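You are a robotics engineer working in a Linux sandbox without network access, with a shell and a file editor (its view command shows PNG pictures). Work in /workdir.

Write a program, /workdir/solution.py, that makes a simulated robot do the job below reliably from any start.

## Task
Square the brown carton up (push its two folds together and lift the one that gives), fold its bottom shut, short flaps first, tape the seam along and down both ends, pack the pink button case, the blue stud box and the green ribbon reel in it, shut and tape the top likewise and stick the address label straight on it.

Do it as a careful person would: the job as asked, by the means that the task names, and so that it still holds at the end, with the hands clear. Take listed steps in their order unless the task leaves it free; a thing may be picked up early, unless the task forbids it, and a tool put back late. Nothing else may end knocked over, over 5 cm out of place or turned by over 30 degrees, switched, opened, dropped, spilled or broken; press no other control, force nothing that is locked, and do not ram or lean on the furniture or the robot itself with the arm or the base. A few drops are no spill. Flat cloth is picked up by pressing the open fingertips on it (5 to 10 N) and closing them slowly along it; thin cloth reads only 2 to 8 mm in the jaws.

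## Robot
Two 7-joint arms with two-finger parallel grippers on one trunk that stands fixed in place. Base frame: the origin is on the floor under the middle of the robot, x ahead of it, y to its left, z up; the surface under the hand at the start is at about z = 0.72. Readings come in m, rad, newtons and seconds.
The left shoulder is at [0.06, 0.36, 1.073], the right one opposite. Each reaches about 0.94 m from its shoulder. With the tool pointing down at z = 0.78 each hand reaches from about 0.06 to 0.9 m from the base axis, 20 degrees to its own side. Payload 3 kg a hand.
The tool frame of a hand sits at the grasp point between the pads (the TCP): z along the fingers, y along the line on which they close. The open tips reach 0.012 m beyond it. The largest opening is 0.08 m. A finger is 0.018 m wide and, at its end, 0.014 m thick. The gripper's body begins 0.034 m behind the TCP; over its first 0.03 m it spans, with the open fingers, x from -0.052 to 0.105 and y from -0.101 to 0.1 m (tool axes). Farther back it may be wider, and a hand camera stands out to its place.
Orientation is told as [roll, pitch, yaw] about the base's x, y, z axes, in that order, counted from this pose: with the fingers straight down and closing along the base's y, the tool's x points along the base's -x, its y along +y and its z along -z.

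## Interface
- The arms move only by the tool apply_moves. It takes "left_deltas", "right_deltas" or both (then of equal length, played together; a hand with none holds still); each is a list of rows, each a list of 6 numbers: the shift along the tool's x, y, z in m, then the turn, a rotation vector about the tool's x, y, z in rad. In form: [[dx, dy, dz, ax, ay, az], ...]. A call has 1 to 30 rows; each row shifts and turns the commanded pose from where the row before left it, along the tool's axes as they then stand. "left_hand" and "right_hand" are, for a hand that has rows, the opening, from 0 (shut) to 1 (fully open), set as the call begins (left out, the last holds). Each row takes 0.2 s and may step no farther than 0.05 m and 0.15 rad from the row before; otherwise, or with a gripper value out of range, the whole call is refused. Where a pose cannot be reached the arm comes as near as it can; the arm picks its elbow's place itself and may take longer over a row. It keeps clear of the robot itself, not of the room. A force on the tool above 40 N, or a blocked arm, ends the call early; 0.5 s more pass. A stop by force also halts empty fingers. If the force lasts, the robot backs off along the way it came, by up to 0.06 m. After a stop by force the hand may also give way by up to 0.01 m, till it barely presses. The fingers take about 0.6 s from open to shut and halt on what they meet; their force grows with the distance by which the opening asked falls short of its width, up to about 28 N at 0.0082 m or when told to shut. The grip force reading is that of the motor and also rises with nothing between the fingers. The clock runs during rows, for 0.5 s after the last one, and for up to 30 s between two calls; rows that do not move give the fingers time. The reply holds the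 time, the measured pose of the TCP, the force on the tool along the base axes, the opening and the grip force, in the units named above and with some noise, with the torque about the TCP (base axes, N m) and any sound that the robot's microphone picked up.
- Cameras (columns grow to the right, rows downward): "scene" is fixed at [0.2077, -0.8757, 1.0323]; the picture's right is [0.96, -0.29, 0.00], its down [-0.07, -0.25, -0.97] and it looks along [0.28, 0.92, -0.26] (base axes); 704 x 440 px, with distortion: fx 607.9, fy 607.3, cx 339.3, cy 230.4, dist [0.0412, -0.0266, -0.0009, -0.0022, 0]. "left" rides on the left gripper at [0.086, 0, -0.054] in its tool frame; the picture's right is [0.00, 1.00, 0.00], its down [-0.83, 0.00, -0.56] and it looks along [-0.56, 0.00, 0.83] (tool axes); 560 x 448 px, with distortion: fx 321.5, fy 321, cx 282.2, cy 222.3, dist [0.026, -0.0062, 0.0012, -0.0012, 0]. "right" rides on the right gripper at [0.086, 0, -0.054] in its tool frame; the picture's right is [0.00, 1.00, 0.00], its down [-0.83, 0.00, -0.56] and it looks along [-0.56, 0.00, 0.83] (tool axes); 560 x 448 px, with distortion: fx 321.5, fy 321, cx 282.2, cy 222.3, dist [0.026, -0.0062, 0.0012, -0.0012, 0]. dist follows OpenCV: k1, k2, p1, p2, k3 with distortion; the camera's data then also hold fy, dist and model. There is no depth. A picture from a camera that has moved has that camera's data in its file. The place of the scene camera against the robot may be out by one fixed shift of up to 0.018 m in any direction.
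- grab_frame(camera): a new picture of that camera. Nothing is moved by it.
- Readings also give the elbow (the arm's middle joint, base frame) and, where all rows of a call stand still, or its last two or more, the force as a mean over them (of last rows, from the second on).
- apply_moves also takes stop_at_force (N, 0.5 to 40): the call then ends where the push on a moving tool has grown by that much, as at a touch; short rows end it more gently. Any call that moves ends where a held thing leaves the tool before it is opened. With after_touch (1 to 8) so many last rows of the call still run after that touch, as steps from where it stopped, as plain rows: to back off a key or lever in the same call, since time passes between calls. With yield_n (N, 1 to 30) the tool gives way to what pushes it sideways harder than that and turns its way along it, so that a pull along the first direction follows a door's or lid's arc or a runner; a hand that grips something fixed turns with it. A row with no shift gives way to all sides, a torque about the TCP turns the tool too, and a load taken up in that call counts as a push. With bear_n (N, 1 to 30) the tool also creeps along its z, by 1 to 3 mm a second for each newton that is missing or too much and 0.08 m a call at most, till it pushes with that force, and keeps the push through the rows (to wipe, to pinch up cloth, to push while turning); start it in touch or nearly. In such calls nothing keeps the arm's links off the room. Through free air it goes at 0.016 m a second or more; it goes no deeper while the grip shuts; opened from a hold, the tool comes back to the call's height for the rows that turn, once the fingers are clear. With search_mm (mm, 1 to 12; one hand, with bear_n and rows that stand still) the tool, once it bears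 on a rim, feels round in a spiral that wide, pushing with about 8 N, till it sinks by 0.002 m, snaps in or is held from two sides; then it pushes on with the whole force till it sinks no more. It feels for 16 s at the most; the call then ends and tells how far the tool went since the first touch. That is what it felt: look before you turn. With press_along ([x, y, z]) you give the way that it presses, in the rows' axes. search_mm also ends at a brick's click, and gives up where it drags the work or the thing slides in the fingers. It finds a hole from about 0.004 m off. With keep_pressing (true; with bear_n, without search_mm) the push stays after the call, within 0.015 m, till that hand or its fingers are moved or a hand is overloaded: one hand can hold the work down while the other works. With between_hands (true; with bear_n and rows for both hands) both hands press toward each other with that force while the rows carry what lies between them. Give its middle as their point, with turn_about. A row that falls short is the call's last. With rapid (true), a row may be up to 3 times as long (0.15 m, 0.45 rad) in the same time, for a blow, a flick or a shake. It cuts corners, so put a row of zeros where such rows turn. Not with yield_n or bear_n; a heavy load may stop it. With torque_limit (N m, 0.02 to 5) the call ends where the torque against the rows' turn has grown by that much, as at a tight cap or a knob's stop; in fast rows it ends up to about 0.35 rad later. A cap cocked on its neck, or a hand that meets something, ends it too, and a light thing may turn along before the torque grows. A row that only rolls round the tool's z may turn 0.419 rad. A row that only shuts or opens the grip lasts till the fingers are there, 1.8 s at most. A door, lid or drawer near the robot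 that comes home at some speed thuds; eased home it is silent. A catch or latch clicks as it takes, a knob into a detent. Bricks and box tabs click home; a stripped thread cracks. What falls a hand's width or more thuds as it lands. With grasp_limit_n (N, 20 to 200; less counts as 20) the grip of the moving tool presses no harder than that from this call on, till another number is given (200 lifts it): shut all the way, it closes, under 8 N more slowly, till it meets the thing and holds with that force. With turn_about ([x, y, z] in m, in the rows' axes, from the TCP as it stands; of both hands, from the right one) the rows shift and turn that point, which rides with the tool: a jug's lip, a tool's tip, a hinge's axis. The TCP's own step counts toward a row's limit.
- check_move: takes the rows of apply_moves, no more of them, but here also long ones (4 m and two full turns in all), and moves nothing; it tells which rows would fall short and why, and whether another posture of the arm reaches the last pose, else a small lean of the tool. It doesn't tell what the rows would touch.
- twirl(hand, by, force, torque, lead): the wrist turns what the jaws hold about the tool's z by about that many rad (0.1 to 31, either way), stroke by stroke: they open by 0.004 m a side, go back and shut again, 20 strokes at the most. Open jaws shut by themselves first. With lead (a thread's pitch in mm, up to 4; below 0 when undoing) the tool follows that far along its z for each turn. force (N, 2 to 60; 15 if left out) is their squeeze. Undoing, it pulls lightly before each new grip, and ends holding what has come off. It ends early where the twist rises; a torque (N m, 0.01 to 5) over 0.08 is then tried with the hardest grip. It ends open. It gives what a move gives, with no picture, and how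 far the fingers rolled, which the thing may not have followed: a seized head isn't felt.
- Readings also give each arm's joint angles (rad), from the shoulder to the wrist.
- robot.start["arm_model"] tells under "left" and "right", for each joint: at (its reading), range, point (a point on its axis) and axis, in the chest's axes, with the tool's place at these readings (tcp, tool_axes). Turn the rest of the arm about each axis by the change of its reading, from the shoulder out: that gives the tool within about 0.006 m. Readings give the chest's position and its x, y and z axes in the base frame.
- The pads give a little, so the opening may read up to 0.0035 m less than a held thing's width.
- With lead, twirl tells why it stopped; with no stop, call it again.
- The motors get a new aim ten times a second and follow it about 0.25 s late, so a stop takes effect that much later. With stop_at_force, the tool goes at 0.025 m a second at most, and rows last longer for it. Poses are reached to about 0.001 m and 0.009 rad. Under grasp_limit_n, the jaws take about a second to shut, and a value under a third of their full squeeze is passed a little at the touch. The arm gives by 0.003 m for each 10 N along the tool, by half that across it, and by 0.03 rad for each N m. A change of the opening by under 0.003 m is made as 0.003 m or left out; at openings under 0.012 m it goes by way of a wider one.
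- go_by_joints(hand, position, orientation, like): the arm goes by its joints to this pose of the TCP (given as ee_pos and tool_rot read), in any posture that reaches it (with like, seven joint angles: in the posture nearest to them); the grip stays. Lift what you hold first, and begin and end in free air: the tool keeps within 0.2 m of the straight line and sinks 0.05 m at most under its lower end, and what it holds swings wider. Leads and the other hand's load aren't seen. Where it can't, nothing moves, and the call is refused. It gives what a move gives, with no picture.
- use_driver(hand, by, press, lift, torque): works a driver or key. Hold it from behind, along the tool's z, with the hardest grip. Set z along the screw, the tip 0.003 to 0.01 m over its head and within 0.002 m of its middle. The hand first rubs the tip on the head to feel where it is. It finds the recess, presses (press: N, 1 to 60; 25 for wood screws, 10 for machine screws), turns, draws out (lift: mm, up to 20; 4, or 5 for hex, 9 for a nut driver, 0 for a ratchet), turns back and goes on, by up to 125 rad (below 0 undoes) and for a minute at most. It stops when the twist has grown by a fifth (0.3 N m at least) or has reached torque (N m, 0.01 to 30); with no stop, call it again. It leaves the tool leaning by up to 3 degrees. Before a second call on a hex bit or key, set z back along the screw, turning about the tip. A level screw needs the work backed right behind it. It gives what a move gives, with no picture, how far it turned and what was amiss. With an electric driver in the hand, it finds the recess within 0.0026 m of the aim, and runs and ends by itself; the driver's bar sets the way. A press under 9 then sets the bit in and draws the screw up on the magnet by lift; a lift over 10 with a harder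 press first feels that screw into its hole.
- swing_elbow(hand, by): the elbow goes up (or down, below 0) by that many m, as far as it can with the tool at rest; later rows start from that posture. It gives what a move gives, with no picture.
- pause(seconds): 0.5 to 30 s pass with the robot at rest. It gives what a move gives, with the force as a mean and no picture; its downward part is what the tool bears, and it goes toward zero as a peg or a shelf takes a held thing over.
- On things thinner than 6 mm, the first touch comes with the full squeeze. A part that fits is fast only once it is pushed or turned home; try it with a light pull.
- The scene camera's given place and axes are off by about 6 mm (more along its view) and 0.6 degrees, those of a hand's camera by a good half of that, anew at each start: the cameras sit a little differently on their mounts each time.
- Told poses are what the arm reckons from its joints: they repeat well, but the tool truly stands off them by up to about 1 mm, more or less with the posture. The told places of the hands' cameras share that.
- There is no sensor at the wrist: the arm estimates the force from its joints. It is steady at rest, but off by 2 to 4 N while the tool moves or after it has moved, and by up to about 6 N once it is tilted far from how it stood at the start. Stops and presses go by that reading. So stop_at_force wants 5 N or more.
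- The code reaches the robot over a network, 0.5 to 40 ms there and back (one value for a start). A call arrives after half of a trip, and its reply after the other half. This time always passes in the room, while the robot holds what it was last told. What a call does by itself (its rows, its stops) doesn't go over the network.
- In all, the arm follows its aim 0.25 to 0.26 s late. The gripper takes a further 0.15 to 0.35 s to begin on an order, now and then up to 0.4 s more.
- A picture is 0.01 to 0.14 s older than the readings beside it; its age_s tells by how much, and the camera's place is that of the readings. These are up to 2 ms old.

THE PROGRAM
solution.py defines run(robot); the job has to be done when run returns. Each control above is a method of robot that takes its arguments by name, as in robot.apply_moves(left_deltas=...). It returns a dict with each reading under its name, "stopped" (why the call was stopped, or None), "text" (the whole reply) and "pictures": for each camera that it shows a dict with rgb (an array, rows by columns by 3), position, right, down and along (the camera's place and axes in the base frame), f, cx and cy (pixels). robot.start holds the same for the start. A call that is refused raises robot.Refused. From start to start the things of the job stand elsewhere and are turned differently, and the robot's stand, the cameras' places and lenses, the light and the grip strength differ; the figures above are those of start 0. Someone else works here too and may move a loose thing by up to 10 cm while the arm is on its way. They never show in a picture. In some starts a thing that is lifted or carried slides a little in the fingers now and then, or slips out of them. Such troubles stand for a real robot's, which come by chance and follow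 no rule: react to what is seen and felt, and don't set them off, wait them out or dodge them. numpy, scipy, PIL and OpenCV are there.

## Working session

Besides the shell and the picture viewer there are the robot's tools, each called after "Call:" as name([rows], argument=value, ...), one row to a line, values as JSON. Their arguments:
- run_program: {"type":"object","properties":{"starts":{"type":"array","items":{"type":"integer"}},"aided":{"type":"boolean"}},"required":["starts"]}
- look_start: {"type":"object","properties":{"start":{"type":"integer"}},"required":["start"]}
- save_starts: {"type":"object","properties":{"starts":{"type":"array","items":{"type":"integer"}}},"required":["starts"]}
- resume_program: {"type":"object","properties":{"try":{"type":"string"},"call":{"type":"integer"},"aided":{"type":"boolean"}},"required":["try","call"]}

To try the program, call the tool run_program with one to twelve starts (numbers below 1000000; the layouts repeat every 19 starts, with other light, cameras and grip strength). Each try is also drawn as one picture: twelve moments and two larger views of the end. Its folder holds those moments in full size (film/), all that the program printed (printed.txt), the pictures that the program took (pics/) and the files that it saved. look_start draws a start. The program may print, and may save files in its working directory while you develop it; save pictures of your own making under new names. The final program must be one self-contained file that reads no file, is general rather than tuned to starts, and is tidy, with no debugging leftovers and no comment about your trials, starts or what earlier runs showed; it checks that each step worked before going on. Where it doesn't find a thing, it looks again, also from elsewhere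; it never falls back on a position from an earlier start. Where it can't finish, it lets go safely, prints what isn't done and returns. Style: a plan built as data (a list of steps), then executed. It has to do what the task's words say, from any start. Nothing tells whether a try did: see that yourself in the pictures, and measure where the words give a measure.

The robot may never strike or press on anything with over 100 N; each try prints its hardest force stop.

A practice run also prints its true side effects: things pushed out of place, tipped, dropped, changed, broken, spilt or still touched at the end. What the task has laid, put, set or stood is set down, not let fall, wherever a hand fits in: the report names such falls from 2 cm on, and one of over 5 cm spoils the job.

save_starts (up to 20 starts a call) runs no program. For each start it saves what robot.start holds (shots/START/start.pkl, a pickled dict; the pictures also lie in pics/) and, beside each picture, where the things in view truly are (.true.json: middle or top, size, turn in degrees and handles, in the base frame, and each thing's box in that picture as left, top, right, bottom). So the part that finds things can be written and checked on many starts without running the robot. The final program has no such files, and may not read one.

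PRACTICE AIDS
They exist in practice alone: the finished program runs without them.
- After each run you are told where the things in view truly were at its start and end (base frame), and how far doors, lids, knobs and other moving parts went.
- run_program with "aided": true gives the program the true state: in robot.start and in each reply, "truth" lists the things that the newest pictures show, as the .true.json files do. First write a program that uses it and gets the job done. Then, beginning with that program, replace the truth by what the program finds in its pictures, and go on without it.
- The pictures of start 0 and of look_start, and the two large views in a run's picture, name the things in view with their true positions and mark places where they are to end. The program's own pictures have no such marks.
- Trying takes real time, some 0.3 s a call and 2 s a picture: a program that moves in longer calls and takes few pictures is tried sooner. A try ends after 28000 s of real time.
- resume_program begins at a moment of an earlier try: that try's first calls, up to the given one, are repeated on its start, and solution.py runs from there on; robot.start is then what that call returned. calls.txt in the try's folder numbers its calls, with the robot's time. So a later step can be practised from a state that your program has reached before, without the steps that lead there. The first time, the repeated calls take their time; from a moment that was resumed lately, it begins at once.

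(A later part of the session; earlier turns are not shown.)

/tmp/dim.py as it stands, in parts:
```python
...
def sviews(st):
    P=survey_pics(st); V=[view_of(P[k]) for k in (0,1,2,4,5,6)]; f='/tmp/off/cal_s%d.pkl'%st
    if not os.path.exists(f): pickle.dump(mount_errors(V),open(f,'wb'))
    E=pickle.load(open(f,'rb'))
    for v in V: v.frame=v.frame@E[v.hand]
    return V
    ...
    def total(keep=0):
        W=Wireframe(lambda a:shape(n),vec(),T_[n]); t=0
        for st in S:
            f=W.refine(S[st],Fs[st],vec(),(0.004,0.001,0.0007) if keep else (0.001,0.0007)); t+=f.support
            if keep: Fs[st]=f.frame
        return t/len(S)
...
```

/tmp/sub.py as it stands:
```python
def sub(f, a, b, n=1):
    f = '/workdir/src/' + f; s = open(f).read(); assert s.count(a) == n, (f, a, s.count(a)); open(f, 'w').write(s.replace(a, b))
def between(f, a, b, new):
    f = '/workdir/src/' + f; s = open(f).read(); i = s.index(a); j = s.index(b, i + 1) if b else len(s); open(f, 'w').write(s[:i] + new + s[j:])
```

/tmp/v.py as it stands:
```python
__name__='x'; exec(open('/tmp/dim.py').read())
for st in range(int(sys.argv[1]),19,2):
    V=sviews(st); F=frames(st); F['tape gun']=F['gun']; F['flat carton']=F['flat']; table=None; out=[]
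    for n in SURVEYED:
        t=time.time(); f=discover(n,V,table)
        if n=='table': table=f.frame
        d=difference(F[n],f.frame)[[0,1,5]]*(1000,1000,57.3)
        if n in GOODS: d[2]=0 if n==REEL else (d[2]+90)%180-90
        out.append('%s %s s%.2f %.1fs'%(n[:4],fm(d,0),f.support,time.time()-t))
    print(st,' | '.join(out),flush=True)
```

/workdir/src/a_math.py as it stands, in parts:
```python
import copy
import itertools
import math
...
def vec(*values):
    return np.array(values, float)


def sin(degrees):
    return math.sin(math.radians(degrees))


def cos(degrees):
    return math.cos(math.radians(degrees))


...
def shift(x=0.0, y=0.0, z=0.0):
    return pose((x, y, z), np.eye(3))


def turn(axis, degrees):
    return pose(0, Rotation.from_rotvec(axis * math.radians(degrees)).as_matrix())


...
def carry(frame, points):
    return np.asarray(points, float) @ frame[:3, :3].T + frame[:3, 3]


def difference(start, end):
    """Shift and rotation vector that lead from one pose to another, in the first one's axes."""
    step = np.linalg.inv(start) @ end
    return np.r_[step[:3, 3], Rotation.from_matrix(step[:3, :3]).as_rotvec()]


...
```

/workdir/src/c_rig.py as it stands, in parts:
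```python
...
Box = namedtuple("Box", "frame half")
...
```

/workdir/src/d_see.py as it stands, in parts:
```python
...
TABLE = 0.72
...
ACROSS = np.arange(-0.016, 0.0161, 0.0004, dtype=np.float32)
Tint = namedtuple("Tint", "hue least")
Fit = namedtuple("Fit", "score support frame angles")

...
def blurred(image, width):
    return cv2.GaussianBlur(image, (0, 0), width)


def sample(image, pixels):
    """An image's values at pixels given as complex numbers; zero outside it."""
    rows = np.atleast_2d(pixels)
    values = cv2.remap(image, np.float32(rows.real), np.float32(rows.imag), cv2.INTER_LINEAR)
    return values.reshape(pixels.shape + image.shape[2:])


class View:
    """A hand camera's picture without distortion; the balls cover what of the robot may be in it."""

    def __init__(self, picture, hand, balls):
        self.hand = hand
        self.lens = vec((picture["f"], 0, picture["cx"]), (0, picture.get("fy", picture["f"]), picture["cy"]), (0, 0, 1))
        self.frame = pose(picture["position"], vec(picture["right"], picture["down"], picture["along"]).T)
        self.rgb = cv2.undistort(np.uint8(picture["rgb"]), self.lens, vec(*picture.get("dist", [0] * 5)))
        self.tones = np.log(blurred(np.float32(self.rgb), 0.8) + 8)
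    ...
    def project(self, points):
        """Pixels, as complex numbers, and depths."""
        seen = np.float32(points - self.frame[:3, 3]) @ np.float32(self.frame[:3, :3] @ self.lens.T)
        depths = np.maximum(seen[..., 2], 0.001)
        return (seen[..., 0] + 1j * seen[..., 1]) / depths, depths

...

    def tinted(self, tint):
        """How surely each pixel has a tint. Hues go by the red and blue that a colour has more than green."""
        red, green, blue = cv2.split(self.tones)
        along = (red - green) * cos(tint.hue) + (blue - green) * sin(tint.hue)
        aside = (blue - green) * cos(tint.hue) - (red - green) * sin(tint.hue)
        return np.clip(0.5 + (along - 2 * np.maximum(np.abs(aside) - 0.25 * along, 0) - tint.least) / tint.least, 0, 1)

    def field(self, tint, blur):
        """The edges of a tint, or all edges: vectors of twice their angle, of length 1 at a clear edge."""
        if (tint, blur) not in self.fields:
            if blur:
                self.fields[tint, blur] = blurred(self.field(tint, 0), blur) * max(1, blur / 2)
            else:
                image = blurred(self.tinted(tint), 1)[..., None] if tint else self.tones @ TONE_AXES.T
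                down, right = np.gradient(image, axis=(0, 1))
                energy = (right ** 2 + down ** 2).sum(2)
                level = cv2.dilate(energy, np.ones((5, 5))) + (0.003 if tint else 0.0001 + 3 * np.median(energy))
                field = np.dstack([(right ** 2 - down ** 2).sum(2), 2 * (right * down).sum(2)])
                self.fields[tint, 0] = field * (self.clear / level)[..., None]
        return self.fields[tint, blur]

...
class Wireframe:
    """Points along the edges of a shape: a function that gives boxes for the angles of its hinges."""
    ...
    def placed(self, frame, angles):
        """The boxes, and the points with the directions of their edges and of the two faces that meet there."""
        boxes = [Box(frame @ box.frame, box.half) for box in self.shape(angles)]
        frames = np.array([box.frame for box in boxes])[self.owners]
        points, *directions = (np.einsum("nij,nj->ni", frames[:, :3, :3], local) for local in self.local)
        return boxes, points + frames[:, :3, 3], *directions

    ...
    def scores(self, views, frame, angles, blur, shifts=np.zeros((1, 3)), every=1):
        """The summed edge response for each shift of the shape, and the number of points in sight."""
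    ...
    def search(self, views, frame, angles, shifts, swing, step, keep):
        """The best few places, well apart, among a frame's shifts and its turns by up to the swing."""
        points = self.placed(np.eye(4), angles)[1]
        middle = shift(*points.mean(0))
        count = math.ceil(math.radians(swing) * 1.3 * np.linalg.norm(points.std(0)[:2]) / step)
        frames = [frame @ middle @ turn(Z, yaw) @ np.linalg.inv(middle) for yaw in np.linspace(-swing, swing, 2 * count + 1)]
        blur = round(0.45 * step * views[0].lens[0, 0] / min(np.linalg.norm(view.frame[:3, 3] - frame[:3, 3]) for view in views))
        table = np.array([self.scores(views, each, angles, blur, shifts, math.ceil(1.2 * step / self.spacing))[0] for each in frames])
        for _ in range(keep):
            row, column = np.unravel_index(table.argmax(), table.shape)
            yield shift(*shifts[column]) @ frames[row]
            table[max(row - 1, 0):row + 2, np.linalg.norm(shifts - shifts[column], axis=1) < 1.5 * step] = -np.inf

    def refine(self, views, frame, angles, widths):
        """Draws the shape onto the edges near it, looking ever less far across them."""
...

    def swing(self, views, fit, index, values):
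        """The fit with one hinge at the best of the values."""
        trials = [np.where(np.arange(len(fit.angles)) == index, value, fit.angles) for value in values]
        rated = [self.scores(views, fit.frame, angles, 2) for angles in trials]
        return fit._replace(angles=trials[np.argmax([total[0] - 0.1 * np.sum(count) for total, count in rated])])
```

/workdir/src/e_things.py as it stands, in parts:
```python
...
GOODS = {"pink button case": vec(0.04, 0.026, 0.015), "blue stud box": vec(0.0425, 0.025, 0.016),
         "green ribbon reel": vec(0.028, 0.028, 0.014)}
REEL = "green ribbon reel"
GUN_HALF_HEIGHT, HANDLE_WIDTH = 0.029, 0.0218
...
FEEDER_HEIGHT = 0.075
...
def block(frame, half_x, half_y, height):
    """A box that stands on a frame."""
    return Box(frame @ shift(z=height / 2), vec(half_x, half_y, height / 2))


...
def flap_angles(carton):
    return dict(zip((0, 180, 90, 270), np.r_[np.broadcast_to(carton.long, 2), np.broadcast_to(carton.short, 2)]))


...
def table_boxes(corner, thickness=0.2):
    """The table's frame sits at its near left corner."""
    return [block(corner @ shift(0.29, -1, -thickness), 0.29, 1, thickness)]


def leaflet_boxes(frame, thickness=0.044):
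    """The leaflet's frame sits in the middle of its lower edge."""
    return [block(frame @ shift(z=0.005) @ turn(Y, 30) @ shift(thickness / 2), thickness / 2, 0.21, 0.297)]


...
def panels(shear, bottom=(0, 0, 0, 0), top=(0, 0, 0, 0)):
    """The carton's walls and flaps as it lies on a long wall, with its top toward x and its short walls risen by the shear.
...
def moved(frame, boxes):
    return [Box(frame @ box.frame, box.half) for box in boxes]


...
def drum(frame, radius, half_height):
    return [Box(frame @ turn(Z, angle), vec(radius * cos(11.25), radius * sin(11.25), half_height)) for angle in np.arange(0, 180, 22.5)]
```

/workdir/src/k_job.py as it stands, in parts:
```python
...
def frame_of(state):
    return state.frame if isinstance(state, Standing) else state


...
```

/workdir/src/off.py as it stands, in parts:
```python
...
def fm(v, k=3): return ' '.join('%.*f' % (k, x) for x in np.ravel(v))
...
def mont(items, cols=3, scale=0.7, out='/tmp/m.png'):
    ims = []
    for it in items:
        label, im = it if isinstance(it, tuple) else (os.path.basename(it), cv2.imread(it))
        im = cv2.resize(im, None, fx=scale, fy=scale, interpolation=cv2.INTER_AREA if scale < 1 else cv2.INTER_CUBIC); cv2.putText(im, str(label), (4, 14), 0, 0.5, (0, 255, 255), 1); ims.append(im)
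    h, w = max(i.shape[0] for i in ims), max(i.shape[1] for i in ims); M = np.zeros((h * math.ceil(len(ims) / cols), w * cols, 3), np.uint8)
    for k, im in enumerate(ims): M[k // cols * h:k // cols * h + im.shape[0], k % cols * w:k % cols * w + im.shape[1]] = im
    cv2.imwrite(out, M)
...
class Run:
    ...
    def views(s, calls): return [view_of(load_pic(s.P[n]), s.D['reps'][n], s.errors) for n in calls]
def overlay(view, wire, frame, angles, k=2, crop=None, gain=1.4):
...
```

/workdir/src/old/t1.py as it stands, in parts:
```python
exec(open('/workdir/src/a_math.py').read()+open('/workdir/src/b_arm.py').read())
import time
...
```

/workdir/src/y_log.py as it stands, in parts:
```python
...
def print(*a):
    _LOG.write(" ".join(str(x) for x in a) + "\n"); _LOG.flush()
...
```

View /tmp/m.png

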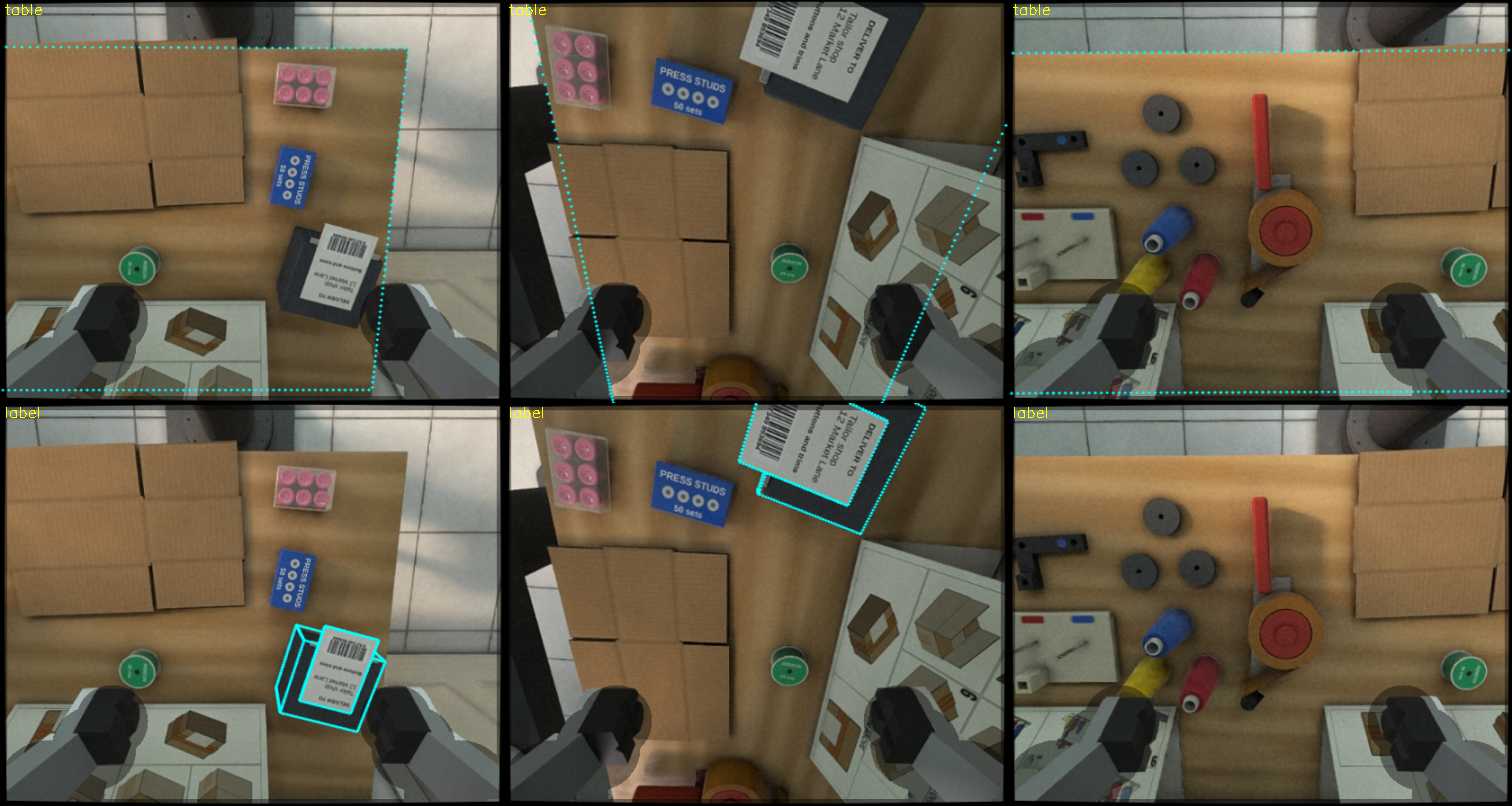

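```bash
cd /workdir; python3 - <<'E'
exec(open('/tmp/sub.py').read())
between('d_see.py','    def tinted(self','    def field(self','')
sub('d_see.py','blurred(self.tinted(tint), 1)','blurred(tint(self.tones), 1)')
sub('d_see.py','Tint = namedtuple("Tint", "hue least")\n','')
sub('d_see.py','class View:','''def colour(hue, least, most=9):
    """A tint: it tells how surely each pixel has a colour. Hues go by the red and blue that it has more than green."""
    def tint(tones):
        red, green, blue = cv2.split(tones)
        along = (red - green) * cos(hue) + (blue - green) * sin(hue)
        aside = (blue - green) * cos(hue) - (red - green) * sin(hue)
        strength = np.minimum(along - 2 * np.maximum(np.abs(aside) - 0.25 * along, 0) - least, most - along)
        return np.clip(0.5 + strength / least, 0, 1)

    return tint


WOOD, TAPE, RED = colour(-64, 0.17), colour(-61, 0.52), colour(-5, 0.45)
PINK, BLUE, GREEN = colour(21, 0.16, 0.66), colour(125, 0.22), colour(202, 0.25)


def dark(tones):
    level = tones.mean(2)
    return np.clip((np.median(level) - level) / 0.4, 0, 1) * (1 - WOOD(tones))


class View:''')
E
cat > src/h_eyes.py <<'E'


# ---------------------------------------------------------------- finding the things

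Look = namedtuple("Look", "shape tint height step swing least angles", defaults=((),))
BUTTONS = [box for x in (-0.0245, 0, 0.0245) for y in (-0.012, 0.012) for box in drum(shift(x, y), 0.0115, 0.012, 4)]
LOOKS = {
    "table": Look(lambda _: table_boxes(np.eye(4), 0.025), WOOD, 0, 0.02, 8, 0.04),
    "leaflet": Look(lambda _: leaflet_boxes(np.eye(4), 0.001), None, 0, 0.016, 25, 0.2),
    "label": Look(lambda _: [Box(np.eye(4), vec(0.0575, 0.0385, 0.0003)), block(shift(0.027, 0, -FEEDER_HEIGHT), 0.057, 0.059, 0.0735)],
                  None, FEEDER_HEIGHT, 0.008, 180, 0.2),
    "tape gun": Look(lambda _: [Box(shift(-0.2295, 0.0335), vec(0.0635, 0.009, 0.0135))] + drum(shift(-0.1055, 0.061, 0.0255), 0.0365, 0.0005),
                     RED, GUN_HALF_HEIGHT, 0.008, 180, 0.2),
    "flat carton": Look(lambda _: panels(2.3), None, 0, 0.011, 90, 0.15),
    "pink button case": Look(lambda _: BUTTONS, PINK, 0.015, 0.005, 90, 0.1),
    "blue stud box": Look(lambda _: [Box(np.eye(4), GOODS["blue stud box"])], BLUE, 0.016, 0.005, 90, 0.18),
    REEL: Look(lambda _: drum(shift(z=0.0138), 0.0262, 0.0005) + drum(np.eye(4), 0.024, 0.013), GREEN, 0.014, 0.005, 0, 0.2),
    "squared carton": Look(lambda angles: panels(*angles), None, 0, 0.008, 20, 0.12, (88,)),
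    "lying carton": Look(lambda angles: moved(shift(0.0346), panels(*angles, bottom=(90,) * 4)), None, 0, 0.008, 20, 0.12, (90,)),
    "carton": Look(None, None, 0, 0.008, 20, 0.12)}
SIGNS = {"leaflet": (lambda tones: 1 - WOOD(tones), 5, 0.4), "label": (dark, 25, 0.15), "tape gun": (RED, 8, 0.1),
         "flat carton": (WOOD, 25, 0.9), **{name: (LOOKS[name].tint, 5, 0.3) for name in GOODS}}


def grid(step, xs, ys, z=0.0):
    return vec(*itertools.product(np.arange(*xs, step), np.arange(*ys, step), [z]))


def tint_shares(views, tint, points, blur=1):
    """A tint at the points in each view, masked where the view doesn't show the point."""
    pixels = [view.project(points)[0] for view in views]
    return np.ma.array([sample(blurred(tint(view.tones), blur), each) for view, each in zip(views, pixels)],
                       mask=[sample(view.clear, each) < 0.5 for view, each in zip(views, pixels)])


def best_fit(wire, views, frames, angles, step):
    return max((wire.refine(views, frame, angles, (0.6 * step, 0.002, 0.0007)) for frame in frames), key=lambda fit: fit.score)


def discover(name, views, table=None):
    """Seeks a thing wherever on the table there is a sign of it; None if it isn't made out."""
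    look = LOOKS[name]
    wire = Wireframe(look.shape, vec(), look.tint)
    middle = wire.placed(np.eye(4), vec())[1].mean(0)
    if name == "table":
        spots = grid(look.step, (0.15, 0.6), (-0.2, 0.7), TABLE) + middle
    else:
        spots = carry(table, grid(look.step, (0.01, 0.58), (-1.1, 0), look.height + middle[2]))
        tint, blur, least = SIGNS[name]
        spots = spots[tint_shares(views, tint, spots, blur).mean(0).filled(0) > least]
    if not len(spots):
        return None
    centre = np.median(spots, 0)
    frames = wire.search(views, shift(*centre - middle), vec(), spots - centre, look.swing, look.step, 8)
    fit = best_fit(wire, views, frames, vec(), look.step)
    return fit
E
python3 - <<'E'
exec(open('/tmp/sub.py').read())
between('e_things.py','def drum(',None,'''def drum(frame, radius, half_height, count=8):
    half = vec(radius * cos(90 / count), radius * sin(90 / count), half_height)
    return [Box(frame @ turn(Z, 180 * k / count), half) for k in range(count)]
''')
E
sed -i 's/^T_=.*//' /tmp/dim.py; sed -i "s/for n in SURVEYED/for n in ('table',*SIGNS)/" /tmp/v.py
export OMP_NUM_THREADS=1; python3 /tmp/v.py 0 > /tmp/o1 2>&1 & python3 /tmp/v.py 1 > /tmp/o2 2>&1; wait; cat /tmp/o1 /tmp/o2 | cut -d'|' -f3,4,5,6
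```

```text
 labe -1 1 0 s0.48 12.3s | tape 1 1 1 s0.49 1.6s | flat -1 0 0 s0.41 3.2s | pink 0 -0 -1 s0.18 1.3s 
 labe 1 -0 -1 s0.41 9.3s | tape 0 -1 0 s0.45 1.7s | flat 1 0 -0 s0.34 3.2s | pink 2 0 1 s0.15 1.3s 
 labe -0 0 -0 s0.42 12.1s | tape 0 -2 -0 s0.50 1.8s | flat -0 0 -0 s0.36 3.8s | pink 1 1 -1 s0.18 1.2s 
 labe 1 1 1 s0.45 11.2s | tape -1 1 -0 s0.46 1.7s | flat 0 2 -1 s0.36 3.5s | pink 1 -1 -0 s0.16 1.2s 
 labe 85 -293 -73 s0.07 12.5s | tape 2 -2 -0 s0.46 1.7s | flat 1 -0 0 s0.39 3.7s | pink -0 -1 -0 s0.17 1.2s 
 labe -1 1 0 s0.40 11.9s | tape 0 2 1 s0.44 1.9s | flat -0 1 0 s0.37 3.3s | pink 1 -1 0 s0.15 1.4s 
 labe 0 -1 -0 s0.41 11.8s | tape -0 1 0 s0.45 1.7s | flat 0 0 -0 s0.37 3.0s | pink -1 -0 -0 s0.12 1.2s 
 labe 1 1 0 s0.45 10.5s | tape 1 -0 0 s0.49 1.4s | flat 1 0 0 s0.39 3.0s | pink 1 0 0 s0.15 1.2s 
 labe 1 -1 0 s0.42 10.9s | tape 2 1 1 s0.52 1.4s | flat 1 -1 0 s0.37 3.0s | pink -1 1 -0 s0.18 1.1s 
 labe 0 -1 0 s0.41 10.5s | tape -0 0 -0 s0.45 1.4s | flat -1 0 0 s0.36 2.6s | pink 0 -1 0 s0.19 1.2s 
 labe 0 -0 0 s0.42 12.1s | tape 1 2 1 s0.48 1.8s | flat 0 -1 0 s0.37 3.1s | pink -2 -1 -0 s0.17 1.3s 
 labe -0 0 -0 s0.42 11.6s | tape 1 1 1 s0.45 1.7s | flat -0 0 -0 s0.37 3.7s | pink 1 0 1 s0.18 1.3s 
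 labe 1 -0 0 s0.41 11.7s | tape 1 -0 0 s0.46 1.5s | flat 0 1 -1 s0.42 3.3s | pink -0 1 -1 s0.16 1.2s 
 labe -0 0 1 s0.44 9.9s | tape 8 18 9 s0.34 1.8s | flat 0 1 -0 s0.39 3.2s | pink 0 0 -2 s0.10 1.3s 
 labe -1 1 -1 s0.37 12.5s | tape -0 -0 0 s0.45 1.7s | flat -1 0 -0 s0.31 3.2s | pink -0 1 -1 s0.12 1.3s 
 labe -1 0 -0 s0.40 11.6s | tape 2 2 1 s0.46 1.8s | flat -0 -0 -0 s0.35 3.3s | pink 1 0 0 s0.14 1.3s 
 labe 0 -0 0 s0.44 10.8s | tape 0 0 1 s0.46 1.7s | flat -0 -0 0 s0.37 2.9s | pink -0 -1 -0 s0.14 1.2s 
 labe -2 1 1 s0.44 10.9s | tape 1 1 0 s0.45 1.4s | flat -0 1 -0 s0.43 2.8s | pink -0 -2 -0 s0.16 1.2s 
 labe -0 0 -0 s0.43 10.2s | tape 1 0 1 s0.49 1.4s | flat -0 -1 0 s0.41 3.0s | pink 1 -0 -0 s0.14 1.2s 
```

```bash
cd /workdir; cat > /tmp/v2.py <<'E'
__name__='x'; exec(open('/tmp/dim.py').read())
def bf(wire, views, frames, angles, step):
    R=[]
    for fr in frames:
        f=wire.refine(views, fr, angles, (0.6 * step, 0.002, 0.0007)); R.append(f); print('   ',fm(difference(TR,fr)[[0,1,5]]*(1000,1000,57.3),0),'->',fm(difference(TR,f.frame)[[0,1,5]]*(1000,1000,57.3),0),'%.2f %.2f'%(f.score,f.support))
    return max(R,key=lambda f:f.score)
best_fit=bf; out=[]
for st,n,k in ((7,'tape gun','gun'),(8,'label','label')):
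    V=sviews(st); F=frames(st); TR=F[k]; discover(n,V,F['table'])
out=[('',np.uint8(255*np.dstack([dark(v.tones),blurred(dark(v.tones),25)>0.15,v.clear*0]))) for v in V]; mont(out,3,0.6)
E
python3 /tmp/v2.py
```

```text
    -11 -13 -8 -> -9 -13 -7 0.44 0.35
    -131 181 131 -> -132 180 132 0.32 0.23
    -119 -59 -66 -> -120 -60 -66 0.29 0.20
    14 53 27 -> 15 52 26 0.40 0.31
    -38 -38 -25 -> -38 -40 -26 0.38 0.28
    1 13 4 -> -0 1 0 0.69 0.48
    -221 103 -171 -> -221 103 -170 0.27 0.18
    -195 -21 -107 -> -196 -22 -107 0.22 0.16
    82 -290 -77 -> 84 -293 -75 -0.26 0.06
    90 -322 103 -> 90 -317 109 -0.37 0.05
    77 -275 -77 -> 77 -275 -75 -0.31 0.06
    84 -299 109 -> 86 -301 110 -0.23 0.07
    112 -307 -164 -> 116 -310 -162 -0.27 0.06
    112 -307 -164 -> 116 -310 -162 -0.27 0.06
    73 -259 -77 -> 70 -259 -74 -0.31 0.06
    107 -292 -164 -> 109 -290 -163 -0.38 0.05
```

View /tmp/m.png

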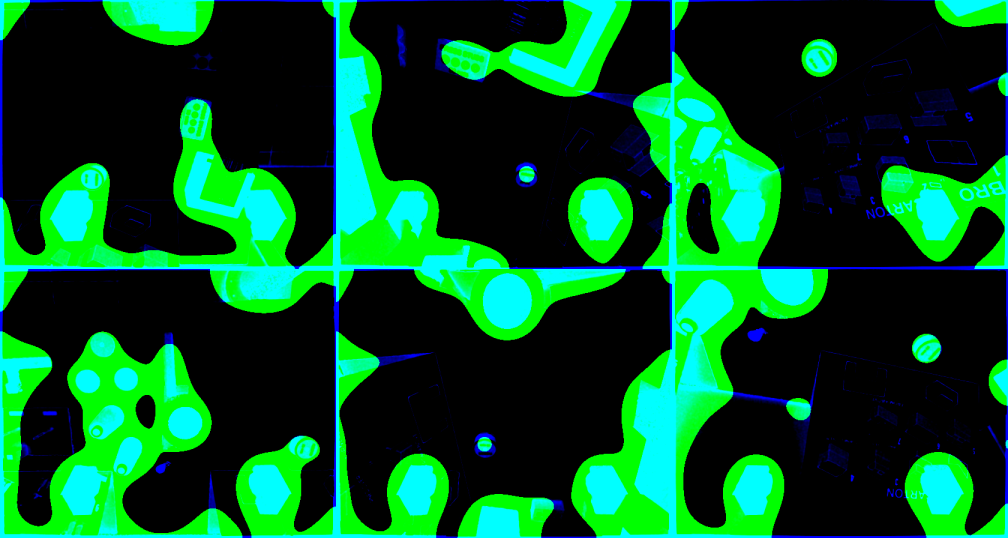

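```bash
cd /workdir; python3 - <<'E'
exec(open('/tmp/sub.py').read())
between('d_see.py','def dark(','class View','''def by_dark_grey(tones):
    """Where a pixel is not wood and has a dark grey patch near it."""
    level = tones.mean(2)
    dark = np.uint8((level < np.median(level) - 0.3) & (np.ptp(tones, axis=2) < 0.3))
    return cv2.dilate(cv2.erode(dark, np.ones((9, 9))), np.ones((121, 121))) * (1 - WOOD(tones))


''')
sub('h_eyes.py','(dark, 25, 0.15)','(by_dark_grey, 5, 0.6)')
sub('h_eyes.py','RED, GUN_HALF_HEIGHT, 0.008','RED, GUN_HALF_HEIGHT, 0.006')
sub('h_eyes.py','look.step, 8)','look.step, 12)')
sub('h_eyes.py','(0.6 * step, 0.002, 0.0007)','(0.8 * step, 0.002, 0.0007)')
sub('d_see.py','''        table = np.array([self.scores(views, each, angles, blur, shifts, math.ceil(1.2 * step / self.spacing))[0] for each in frames])
''','''        rated = [self.scores(views, each, angles, blur, shifts, math.ceil(1.2 * step / self.spacing)) for each in frames]
        table = np.array([total / np.sqrt(count + 20) for total, count in rated])
''')
E
export OMP_NUM_THREADS=1; python3 /tmp/v.py 0 > /tmp/o1 2>&1 & python3 /tmp/v.py 1 > /tmp/o2 2>&1; wait; cat /tmp/o1 /tmp/o2 | sed 's/ s0\./ ./g' | cut -c1-200
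```

```text
0 tabl -1 -1 0 .24 1.6s | leaf -2 1 -0 .47 1.2s | labe -1 1 0 .48 7.8s | tape 1 1 1 .49 3.3s | flat -1 0 0 .41 3.3s | pink 0 -0 -1 .18 1.4s | blue 0 -1 0 .41 0.7s | gree -1 -0 0 .48 0.6s
2 tabl 13 10 0 .24 1.5s | leaf -1 1 -1 .46 1.2s | labe 1 -0 -1 .41 4.6s | tape 0 -1 0 .45 3.4s | flat 1 0 -0 .34 3.1s | pink 2 0 1 .15 1.4s | blue -1 1 0 .37 0.6s | gree -1 -2 0 .46 0.6s
4 tabl -2 -1 0 .25 1.4s | leaf -2 0 0 .44 1.2s | labe -0 0 -0 .42 6.3s | tape 0 -2 -0 .50 3.9s | flat -0 0 -0 .36 3.6s | pink 1 1 -1 .18 1.3s | blue -0 -0 -0 .46 0.7s | gree -0 -0 0 .48 0.5s
6 tabl 0 1 0 .21 1.4s | leaf -2 1 -0 .47 1.3s | labe 1 1 1 .45 7.0s | tape -2 1 -0 .46 3.6s | flat 0 2 -1 .36 3.4s | pink 1 -1 -0 .16 1.4s | blue -2 1 0 .36 0.6s | gree -1 1 0 .48 0.6s
8 tabl -1 386 0 .08 1.5s | leaf -0 1 0 .46 1.1s | labe 1 0 1 .43 3.5s | tape 2 -2 -0 .46 2.3s | flat 1 -0 0 .39 3.3s | pink -0 -1 -0 .17 1.3s | blue 1 1 0 .37 0.4s | gree 1 1 0 .52 0.5s
10 tabl -0 -2 0 .25 1.4s | leaf -3 1 -0 .46 1.1s | labe -1 1 0 .40 7.6s | tape 0 2 1 .44 4.1s | flat -0 1 0 .37 3.1s | pink 1 -1 0 .15 1.4s | blue 0 -0 -1 .43 0.7s | gree -1 -1 0 .48 0.6s
12 tabl -0 -1 -0 .34 1.4s | leaf -3 1 -0 .47 1.1s | labe 0 -1 -0 .41 7.2s | tape -0 1 0 .45 4.2s | flat 0 0 -0 .37 3.0s | pink -1 -0 -0 .12 1.4s | blue 1 -0 -1 .34 0.9s | gree 0 -0 0 .49 0.6s
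14 tabl 1 -1 0 .23 1.6s | leaf -1 1 -0 .45 1.3s | labe 1 1 0 .45 7.9s | tape 1 -0 0 .49 3.6s | flat 1 0 0 .39 3.2s | pink 1 0 0 .15 1.5s | blue 0 -1 -0 .42 0.7s | gree -0 1 0 .48 0.6s
16 tabl 2 -3 -0 .21 1.4s | leaf -1 0 0 .49 1.3s | labe 1 -1 0 .42 9.1s | tape 2 1 1 .52 3.5s | flat 1 -1 0 .37 3.3s | pink -1 1 -0 .18 1.4s | blue -2 1 -0 .38 0.6s | gree 1 1 0 .45 0.6s
18 tabl -3 -20 0 .25 1.6s | leaf -1 1 -1 .48 1.2s | labe 0 -1 0 .41 7.0s | tape -0 0 -0 .45 3.5s | flat -1 0 0 .36 3.1s | pink 0 -1 0 .19 1.4s | blue 1 1 0 .36 0.6s | gree -1 -0 0 .49 0.4s
1 tabl -2 -0 0 .25 1.8s | leaf -2 1 0 .46 1.2s | labe 0 -0 0 .42 7.7s | tape 1 2 1 .48 4.1s | flat 0 -1 0 .37 3.1s | pink -2 -1 -0 .17 1.4s | blue -1 -1 -0 .35 0.8s | gree -1 1 0 .44 0.6s
3 tabl -1 -0 0 .22 1.4s | leaf -2 1 -0 .50 1.1s | labe -0 0 -0 .42 4.9s | tape 1 1 1 .45 3.3s | flat -0 0 -0 .37 3.1s | pink 1 -0 1 .18 1.3s | blue -1 2 0 .35 0.6s | gree 0 1 0 .48 0.5s
5 tabl 15 -0 -0 .18 1.4s | leaf -1 1 0 .48 1.1s | labe 1 -0 0 .41 6.5s | tape 1 -0 0 .46 3.1s | flat 0 1 -1 .42 3.3s | pink -0 1 -1 .16 1.4s | blue -2 1 0 .38 0.6s | gree 1 -0 0 .49 0.5s
7 tabl -1 -8 -0 .32 1.4s | leaf -3 -1 0 .46 1.1s | labe -0 0 1 .44 6.2s | tape -0 1 0 .48 3.9s | flat 0 1 -0 .39 3.1s | pink 0 0 -2 .10 1.4s | blue 1 -1 -0 .32 1.0s | gree -0 -0 0 .51 0.5s
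9 tabl 14 47 -0 .29 1.4s | leaf -3 7 -4 .40 1.1s | labe -1 1 -1 .37 6.8s | tape -0 -0 0 .45 3.9s | flat -1 0 -0 .31 3.0s | pink -0 1 -1 .12 1.4s | blue -0 -0 0 .35 1.0s | gree -1 -0 0 .53 0.5s
11 tabl -2 -1 0 .31 1.5s | leaf -2 1 0 .45 1.2s | labe -1 0 -0 .40 6.1s | tape 2 2 1 .46 4.1s | flat -0 -0 -0 .35 3.1s | pink 1 0 0 .14 1.4s | blue -1 1 0 .37 1.0s | gree 1 0 0 .49 0.6s
13 tabl -1 -1 0 .33 1.6s | leaf -2 1 -0 .45 1.1s | labe 0 -0 0 .44 6.2s | tape 0 0 1 .46 4.3s | flat -0 -0 0 .37 3.1s | pink -0 -1 -0 .14 1.5s | blue 0 0 0 .35 1.0s | gree 0 0 0 .49 0.6s
15 tabl -0 -0 0 .19 1.6s | leaf -3 3 -0 .48 1.2s | labe -2 1 1 .44 6.9s | tape 1 1 0 .45 3.4s | flat -0 1 -0 .43 3.1s | pink -0 -2 -0 .16 1.4s | blue 2 -1 -0 .29 0.6s | gree -1 -0 0 .49 0.6s
17 tabl -0 -1 0 .21 1.5s | leaf -1 1 -0 .47 1.2s | labe -0 0 -0 .43 6.9s | tape 1 0 1 .49 3.4s | flat -0 -1 0 .41 3.5s | pink 1 -0 -0 .14 1.4s | blue 1 1 0 .42 0.7s | gree 1 -0 0 .50 0.6s
```

```bash
cd /workdir; python3 - <<'E'
exec(open('/tmp/sub.py').read())
sub('h_eyes.py','''    "table": Look(lambda _: table_boxes(np.eye(4), 0.025), WOOD, 0, 0.02, 8, 0.04),\n''','')
between('h_eyes.py','def discover(',None,'''def table_corner(views):
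    cells = grid(0.005, (0.1, 0.7), (-0.7, 0.7), TABLE).reshape(120, -1, 3)
    wood = np.ma.median(tint_shares(views, WOOD, cells), 0).filled(0) > 0.5
    patches = cv2.connectedComponents(cv2.morphologyEx(np.uint8(wood), cv2.MORPH_OPEN, np.ones((3, 3))))[1]
    wood = patches == np.bincount(patches[wood]).argmax()
    front = np.percentile(np.where(wood, cells[..., 0], 9).min(0)[wood.any(0)], 45)
    return shift(front, np.percentile(np.where(wood, cells[..., 1], -9).max(1)[wood.any(1)], 60), TABLE)


def discover(name, views, table):
    """Seeks a thing wherever on the table there is a sign of it; None if it isn't made out."""
    look, (tint, blur, least) = LOOKS[name], SIGNS[name]
    wire = Wireframe(look.shape, vec(), look.tint)
    middle = wire.placed(np.eye(4), vec())[1].mean(0)
    spots = carry(table, grid(look.step, (0.01, 0.58), (-1.1, 0), look.height + middle[2]))
    spots = spots[tint_shares(views, tint, spots, blur).mean(0).filled(0) > least]
    if not len(spots):
        return None
    centre = np.median(spots, 0)
    frames = wire.search(views, shift(*centre - middle), vec(), spots - centre, look.swing, look.step, 12)
    fit = best_fits(wire, views, frames, vec(), look.step)[0]
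    return fit.frame if fit.support > look.least else None


def wire_of(name, state):
    """The wireframe of a thing, with its frame and angles in a state."""
    if isinstance(state, Standing):
        angles = vec(*flap_angles(state).values(), 89)
        return Wireframe(functools.partial(standing_panels, state.rim), angles, None), state.frame, angles
    angles = vec(*LOOKS[name].angles)
    return Wireframe(LOOKS[name].shape, angles, LOOKS[name].tint), state, angles


def find_fit(name, views, guess):
    look, (wire, frame, angles) = LOOKS[name], wire_of(name, guess)
    shifts = grid(look.step, (-0.13, 0.13), (-0.13, 0.13))
    shifts = shifts[np.linalg.norm(shifts, axis=1) < 0.13]
    fits = best_fits(wire, views, [frame, *wire.search(views, frame, angles, shifts, min(look.swing, 90 if name in GOODS else 24), look.step, 6)],
                     angles, look.step)
    if isinstance(guess, Standing):
        for fit in fits[:2]:
            for flap in range(4):
                fit = wire.swing(views, fit, flap, range(-72, 108, 7))
            fits.append(wire.refine(views, fit.frame, fit.angles, (0.004, 0.002, 0.0007)))
    return max(fits, key=lambda fit: fit.score)
''')
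sub('h_eyes.py','''def best_fit(wire, views, frames, angles, step):
    return max((wire.refine(views, frame, angles, (0.8 * step, 0.002, 0.0007)) for frame in frames), key=lambda fit: fit.score)''','''def best_fits(wire, views, frames, angles, step):
    return sorted((wire.refine(views, frame, angles, (0.8 * step, 0.002, 0.0007)) for frame in frames), key=lambda fit: -fit.score)''')
sub('a_math.py','import itertools','import functools\nimport itertools')
between('d_see.py','    def swing(',None,'''    def swing(self, views, fit, index, values):
        """The fit with one hinge at another of the values, if that is clearly better."""
        trials = [fit.angles] + [np.where(np.arange(len(fit.angles)) == index, value, fit.angles) for value in values]
        rated = [self.scores(views, fit.frame, angles, 3) for angles in trials]
        gains = vec(*(total[0] - 0.08 * np.sum(count) for total, count in rated))
        return fit._replace(angles=trials[np.argmax(gains + 2 * (np.arange(len(gains)) == 0))])
''')
E
cat > /tmp/f.py <<'E'
exec(open('/workdir/src/off.py').read())
rng=np.random.default_rng(int(os.environ.get('SEED',0))); MOVE=float(os.environ.get('MOVE',0))
for rn in sys.argv[1:]:
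    R=Run(rn); print('--',rn)
    for kind,name,calls,guess,s in R.D['looks']:
        if kind!='find' or s is None: continue
        V=R.views(calls); t=time.time()
        if MOVE:
            a=rng.uniform(0,360); m=shift(MOVE*cos(a),MOVE*sin(a)); g=m@frame_of(guess)@turn(Z,rng.uniform(-10,10)); guess=guess._replace(frame=g) if name=='carton' else g
        f=find_fit(name,V,guess); d=difference(frame_of(s),f.frame)[[0,1,5]]*(1000,1000,57.3)
        if name in GOODS: d[2]=0 if name==REEL else (d[2]+90)%180-90
        da=f.angles[:4]-np.r_[s.long,s.short] if name=='carton' else vec(0)
        bad=np.abs(d).max()>3 or np.abs(da).max()>8
        if bad or not MOVE: print('!' if bad else ' ',calls[0],name[:6],fm(d,1),'s%.2f'%f.support,'%.1fs'%(time.time()-t),fm(f.angles,0),'|',fm(da,0) if name=='carton' else '',flush=True)
E
export OMP_NUM_THREADS=1; python3 /tmp/f.py 087_start1 085_start9 > /tmp/o1 2>&1 & python3 /tmp/f.py 087_start16 087_start4 087_start18 082_start8 > /tmp/o2 2>&1; wait; paste /tmp/o1 /tmp/o2 | column -t -s$'\t'
```

```text
bash: column: command not found
```

```bash
cat /tmp/o1 /tmp/o2
```

```text
-- 087_start1
  43 flat c 1.1 -0.8 0.0 s0.34 0.4s  | 
  58 flat c -0.6 -0.6 0.4 s0.35 0.4s  | 
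  86 square 1.2 0.8 -0.4 s0.39 0.7s 87 | 
  112 carton 1.3 0.1 0.1 s0.27 2.3s -0 -0 1 3 89 | -0 -0 -1 1
  127 carton 0.4 -0.2 0.1 s0.31 2.3s 0 0 97 96 89 | 0 0 -1 -2
  144 carton 0.7 0.3 0.5 s0.32 2.2s 52 51 97 96 88 | -1 -2 0 -1
  150 tape g 0.4 -0.3 -0.3 s0.47 0.2s  | 
  209 carton 0.6 0.9 0.7 s0.28 2.1s 83 85 90 90 88 | -8 -6 -8 -7
! 246 carton 0.1 1.0 0.7 s0.24 2.2s 56 84 97 97 88 | -34 -7 -0 -0
! 267 lying  -70.8 -5.4 0.3 s0.22 0.6s 92 | 
  290 carton -1.7 -0.1 -1.5 s0.24 2.2s 0 1 1 1 87 | 0 -0 0 1
  308 carton 0.8 0.0 -0.9 s0.36 2.4s -59 -58 1 0 88 | -1 1 1 0
  332 carton -0.1 0.1 -0.7 s0.36 2.4s -60 -58 1 1 88 | -1 1 0 1
  355 carton -0.2 0.2 -0.7 s0.35 2.4s -59 -58 1 0 87 | -1 1 1 0
  379 carton -0.1 0.1 -0.7 s0.35 2.5s -59 -58 1 1 88 | -0 1 0 1
  395 carton 0.5 0.3 -0.7 s0.38 2.6s -58 -58 86 83 88 | -0 1 0 -0
  414 carton 0.6 0.4 -0.6 s0.31 2.3s 48 44 88 86 89 | -0 -2 0 -1
  421 tape g 1.1 -0.8 -0.5 s0.47 0.2s  | 
! 480 carton 0.2 0.9 -0.6 s0.26 2.2s 67 83 89 89 89 | -24 -7 -1 -1
  487 label 1.2 -0.2 0.1 s0.49 0.1s  | 
! 512 carton -0.5 0.7 -0.1 s0.26 2.1s 64 84 89 75 89 | -26 -6 -1 -15
! 524 carton -0.4 0.9 -0.1 s0.25 2.1s 64 84 89 67 89 | -26 -6 -1 -23
-- 085_start9
  42 flat c -0.1 0.4 -0.2 s0.30 0.4s  | 
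  58 flat c 0.4 0.2 0.2 s0.30 0.4s  | 
  100 square 1.0 0.3 -0.1 s0.28 0.6s 92 | 
  123 carton -0.7 -0.2 0.3 s0.25 2.2s 1 1 2 1 88 | 1 0 1 -1
  138 carton -0.5 -0.2 0.5 s0.26 2.4s 1 1 100 99 89 | 1 0 3 2
  158 carton -1.3 -0.3 0.6 s0.23 2.2s 53 54 101 98 88 | -0 1 4 1
  164 tape g -2.1 -1.8 -0.5 s0.44 0.2s  | 
  222 carton -0.4 -0.7 0.8 s0.20 2.2s 86 88 90 90 88 | -4 -2 -7 -7
  242 carton -0.5 -0.3 0.6 s0.25 2.2s 91 91 97 97 88 | 0 0 0 0
! 262 lying  -71.9 -6.5 0.2 s0.19 0.6s 92 | 
  288 carton -0.7 0.8 -0.5 s0.23 2.2s 1 1 1 -1 88 | 1 -1 1 -1
  303 carton -1.0 0.5 -0.7 s0.26 2.4s -62 -57 1 0 88 | -3 2 1 0
  329 carton -0.6 -0.3 -0.4 s0.25 2.3s -63 -58 2 1 88 | -4 0 2 1
  353 carton -0.9 -0.5 -0.4 s0.25 2.5s -63 -57 2 1 88 | -4 2 2 1
  374 carton -0.9 -0.4 -0.6 s0.25 2.4s -63 -57 2 1 88 | -4 1 1 1
  388 carton -0.5 0.3 -0.7 s0.29 2.4s -63 -59 69 85 88 | -4 -1 2 2
-- 087_start16
  31 flat c 1.5 -0.9 0.3 s0.31 0.4s  | 
  48 flat c 1.6 -0.9 -0.3 s0.30 0.4s  | 
  78 square 1.3 1.6 -0.3 s0.33 0.6s 89 | 
  102 carton 1.0 -0.1 -0.2 s0.24 2.2s 0 0 -1 1 91 | 0 0 -2 -1
  116 carton 0.3 -0.6 0.2 s0.25 2.4s -0 0 95 94 90 | -0 0 -2 -3
  137 carton 0.4 0.2 0.5 s0.26 2.3s 51 51 96 94 89 | -2 -2 -1 -3
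  143 tape g 1.1 0.3 -0.1 s0.48 0.2s  | 
! 201 carton 0.5 0.3 0.6 s0.20 2.1s 84 89 88 90 88 | -7 -2 -8 -7
! 237 carton 0.8 0.1 0.4 s0.24 2.3s 55 86 95 97 89 | -35 -4 -1 -0
! 259 lying  -69.3 -2.2 -0.2 s0.21 0.6s 90 | 
  281 carton 0.9 -0.5 -0.6 s0.27 2.2s 1 1 -1 -1 88 | 1 -0 -1 -1
  299 carton 0.5 -0.7 -0.4 s0.30 2.4s -57 -58 -0 -1 88 | 2 0 -1 -1
  323 carton 1.2 -0.2 -0.4 s0.32 2.5s -58 -58 -0 -1 88 | 1 0 -0 -1
  345 carton 0.8 0.1 -0.4 s0.32 2.5s -57 -58 0 -0 88 | 1 0 -0 -0
  373 carton 0.6 -0.2 -0.5 s0.31 2.4s -58 -58 -0 0 88 | 1 0 -0 0
  391 carton 0.5 0.1 -0.6 s0.34 2.4s -58 -58 85 82 88 | 1 0 -0 -1
  410 carton 0.4 -0.1 -0.0 s0.26 2.3s 48 45 86 85 90 | 0 -2 -1 -2
  416 tape g 0.9 -0.6 -0.6 s0.49 0.2s  | 
! 475 carton 0.7 0.2 -0.1 s0.20 2.1s 64 82 89 90 89 | -24 -7 -1 0
  482 label 2.1 -1.3 0.4 s0.48 0.1s  | 
! 507 carton 1.1 0.5 -0.1 s0.21 2.1s 65 81 89 72 89 | -24 -7 -1 -18
! 519 carton 0.7 0.3 -0.1 s0.21 2.1s 64 82 89 72 89 | -24 -7 -1 -18
-- 087_start4
  49 flat c -0.4 1.5 -0.0 s0.34 0.4s  | 
  68 flat c -1.0 1.4 -0.2 s0.29 0.4s  | 
  98 square 0.6 -0.2 -0.2 s0.32 0.6s 90 | 
  124 carton 0.5 0.4 -0.0 s0.28 2.3s 0 0 1 1 90 | 0 0 -0 -1
  139 carton -0.1 -0.2 0.3 s0.30 2.4s 0 0 99 99 90 | 0 0 2 1
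  156 carton -0.5 0.2 0.5 s0.27 2.2s 53 53 98 98 89 | 0 -0 2 0
  162 tape g -0.6 -2.3 -0.7 s0.46 0.2s  | 
-- 087_start18
  67 flat c 0.0 1.2 0.4 s0.32 0.4s  | 
  85 flat c -0.7 -1.4 0.2 s0.36 0.4s  | 
  113 square 0.4 1.9 -0.5 s0.29 0.7s 90 | 
  138 carton -0.9 0.3 -0.6 s0.22 2.5s -0 1 1 1 93 | -0 1 -0 -1
  154 carton -1.2 0.2 0.0 s0.24 2.4s -0 0 95 96 90 | -0 0 -2 -2
  172 carton -1.0 0.3 -0.1 s0.25 2.2s 52 52 95 96 90 | -1 -1 -2 -1
  179 tape g -0.6 -0.7 -1.0 s0.43 0.2s  | 
-- 082_start8
  31 pink b -0.4 -0.2 0.1 s0.22 1.1s  | 
  40 pink b -1.0 -0.2 0.1 s0.22 1.1s  | 
  63 blue s 0.9 1.1 -0.2 s0.48 0.4s  | 
  84 green  0.2 0.1 0.0 s0.53 0.1s  | 
  105 flat c 1.5 0.0 0.2 s0.35 0.4s  | 
  123 flat c -2.6 -2.4 -2.6 s0.22 0.4s  | 
```

```bash
cd /workdir; python3 - <<'E'
exec(open('/tmp/sub.py').read())
sub('h_eyes.py','panels(*angles, bottom=(90,) * 4)','panels(*angles, top=(90,) * 4)')
sub('h_eyes.py','''    if isinstance(guess, Standing):
        for fit in fits[:2]''','''    if isinstance(guess, Standing) and np.min(guess.long) < 75:
        for fit in fits[:2]''')
E
cat > /tmp/v2.py <<'E'
exec(open('/workdir/src/off.py').read())
R=Run('082_start8'); out=[]
for kind,name,calls,guess,s in R.D['looks']:
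    if calls[0]==123:
        V=R.views(calls); f=find_fit(name,V,guess); W=wire_of(name,guess)[0]; g=W.refine(V,s,vec(),(0.002,0.0007)); print(f.score,g.score,fm(difference(s,g.frame)*1000,1),fm(difference(s,guess)*1000,1),{k[13:]:(t.get('now'),t.get('tilt')) for k,t in R.D['truths'][123].items() if 'cart' in k})
        out+=[(calls,overlay(v,W,f.frame,f.angles,2,760,1.2)) for v in V]
mont(out,2,0.9)
E
export OMP_NUM_THREADS=1; python3 /tmp/v2.py;  MOVE=0.09 python3 /tmp/f.py 087_start1 085_start9 087_start4 > /tmp/o1 2>&1 & MOVE=0.03 python3 /tmp/f.py 087_start16 085_start9 087_start18 082_start8 > /tmp/o2 2>&1; wait; cat /tmp/o1 /tmp/o2
```

```text
0.47700561904907224 0.7703952789306641 0.5 -0.3 0.0 0.0 0.0 3.8 0.1 1.0 0.0 0.0 0.0 0.0 {'': (None, 0), 'inside': (None, None), 'back bottom flap': (0.0, None), 'left bottom flap': (0.0, None), 'left wall': (2.0, None), 'back wall': (178.0, None), 'front bottom flap': (0.1, None), 'left top flap': (0.0, None), 'back top flap': (0.0, None), 'front top flap': (0.1, None)}
-- 087_start1
! 267 lying  0.5 -4.9 0.2 s0.31 0.6s 92 | 
-- 085_start9
! 262 lying  -0.7 -6.8 0.2 s0.25 0.6s 93 | 
-- 087_start4
-- 087_start16
! 48 flat c -3.2 -4.6 -4.1 s0.24 0.4s  | 
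-- 085_start9
! 262 lying  -0.7 -6.8 0.3 s0.25 0.6s 93 | 
-- 087_start18
-- 082_start8
```

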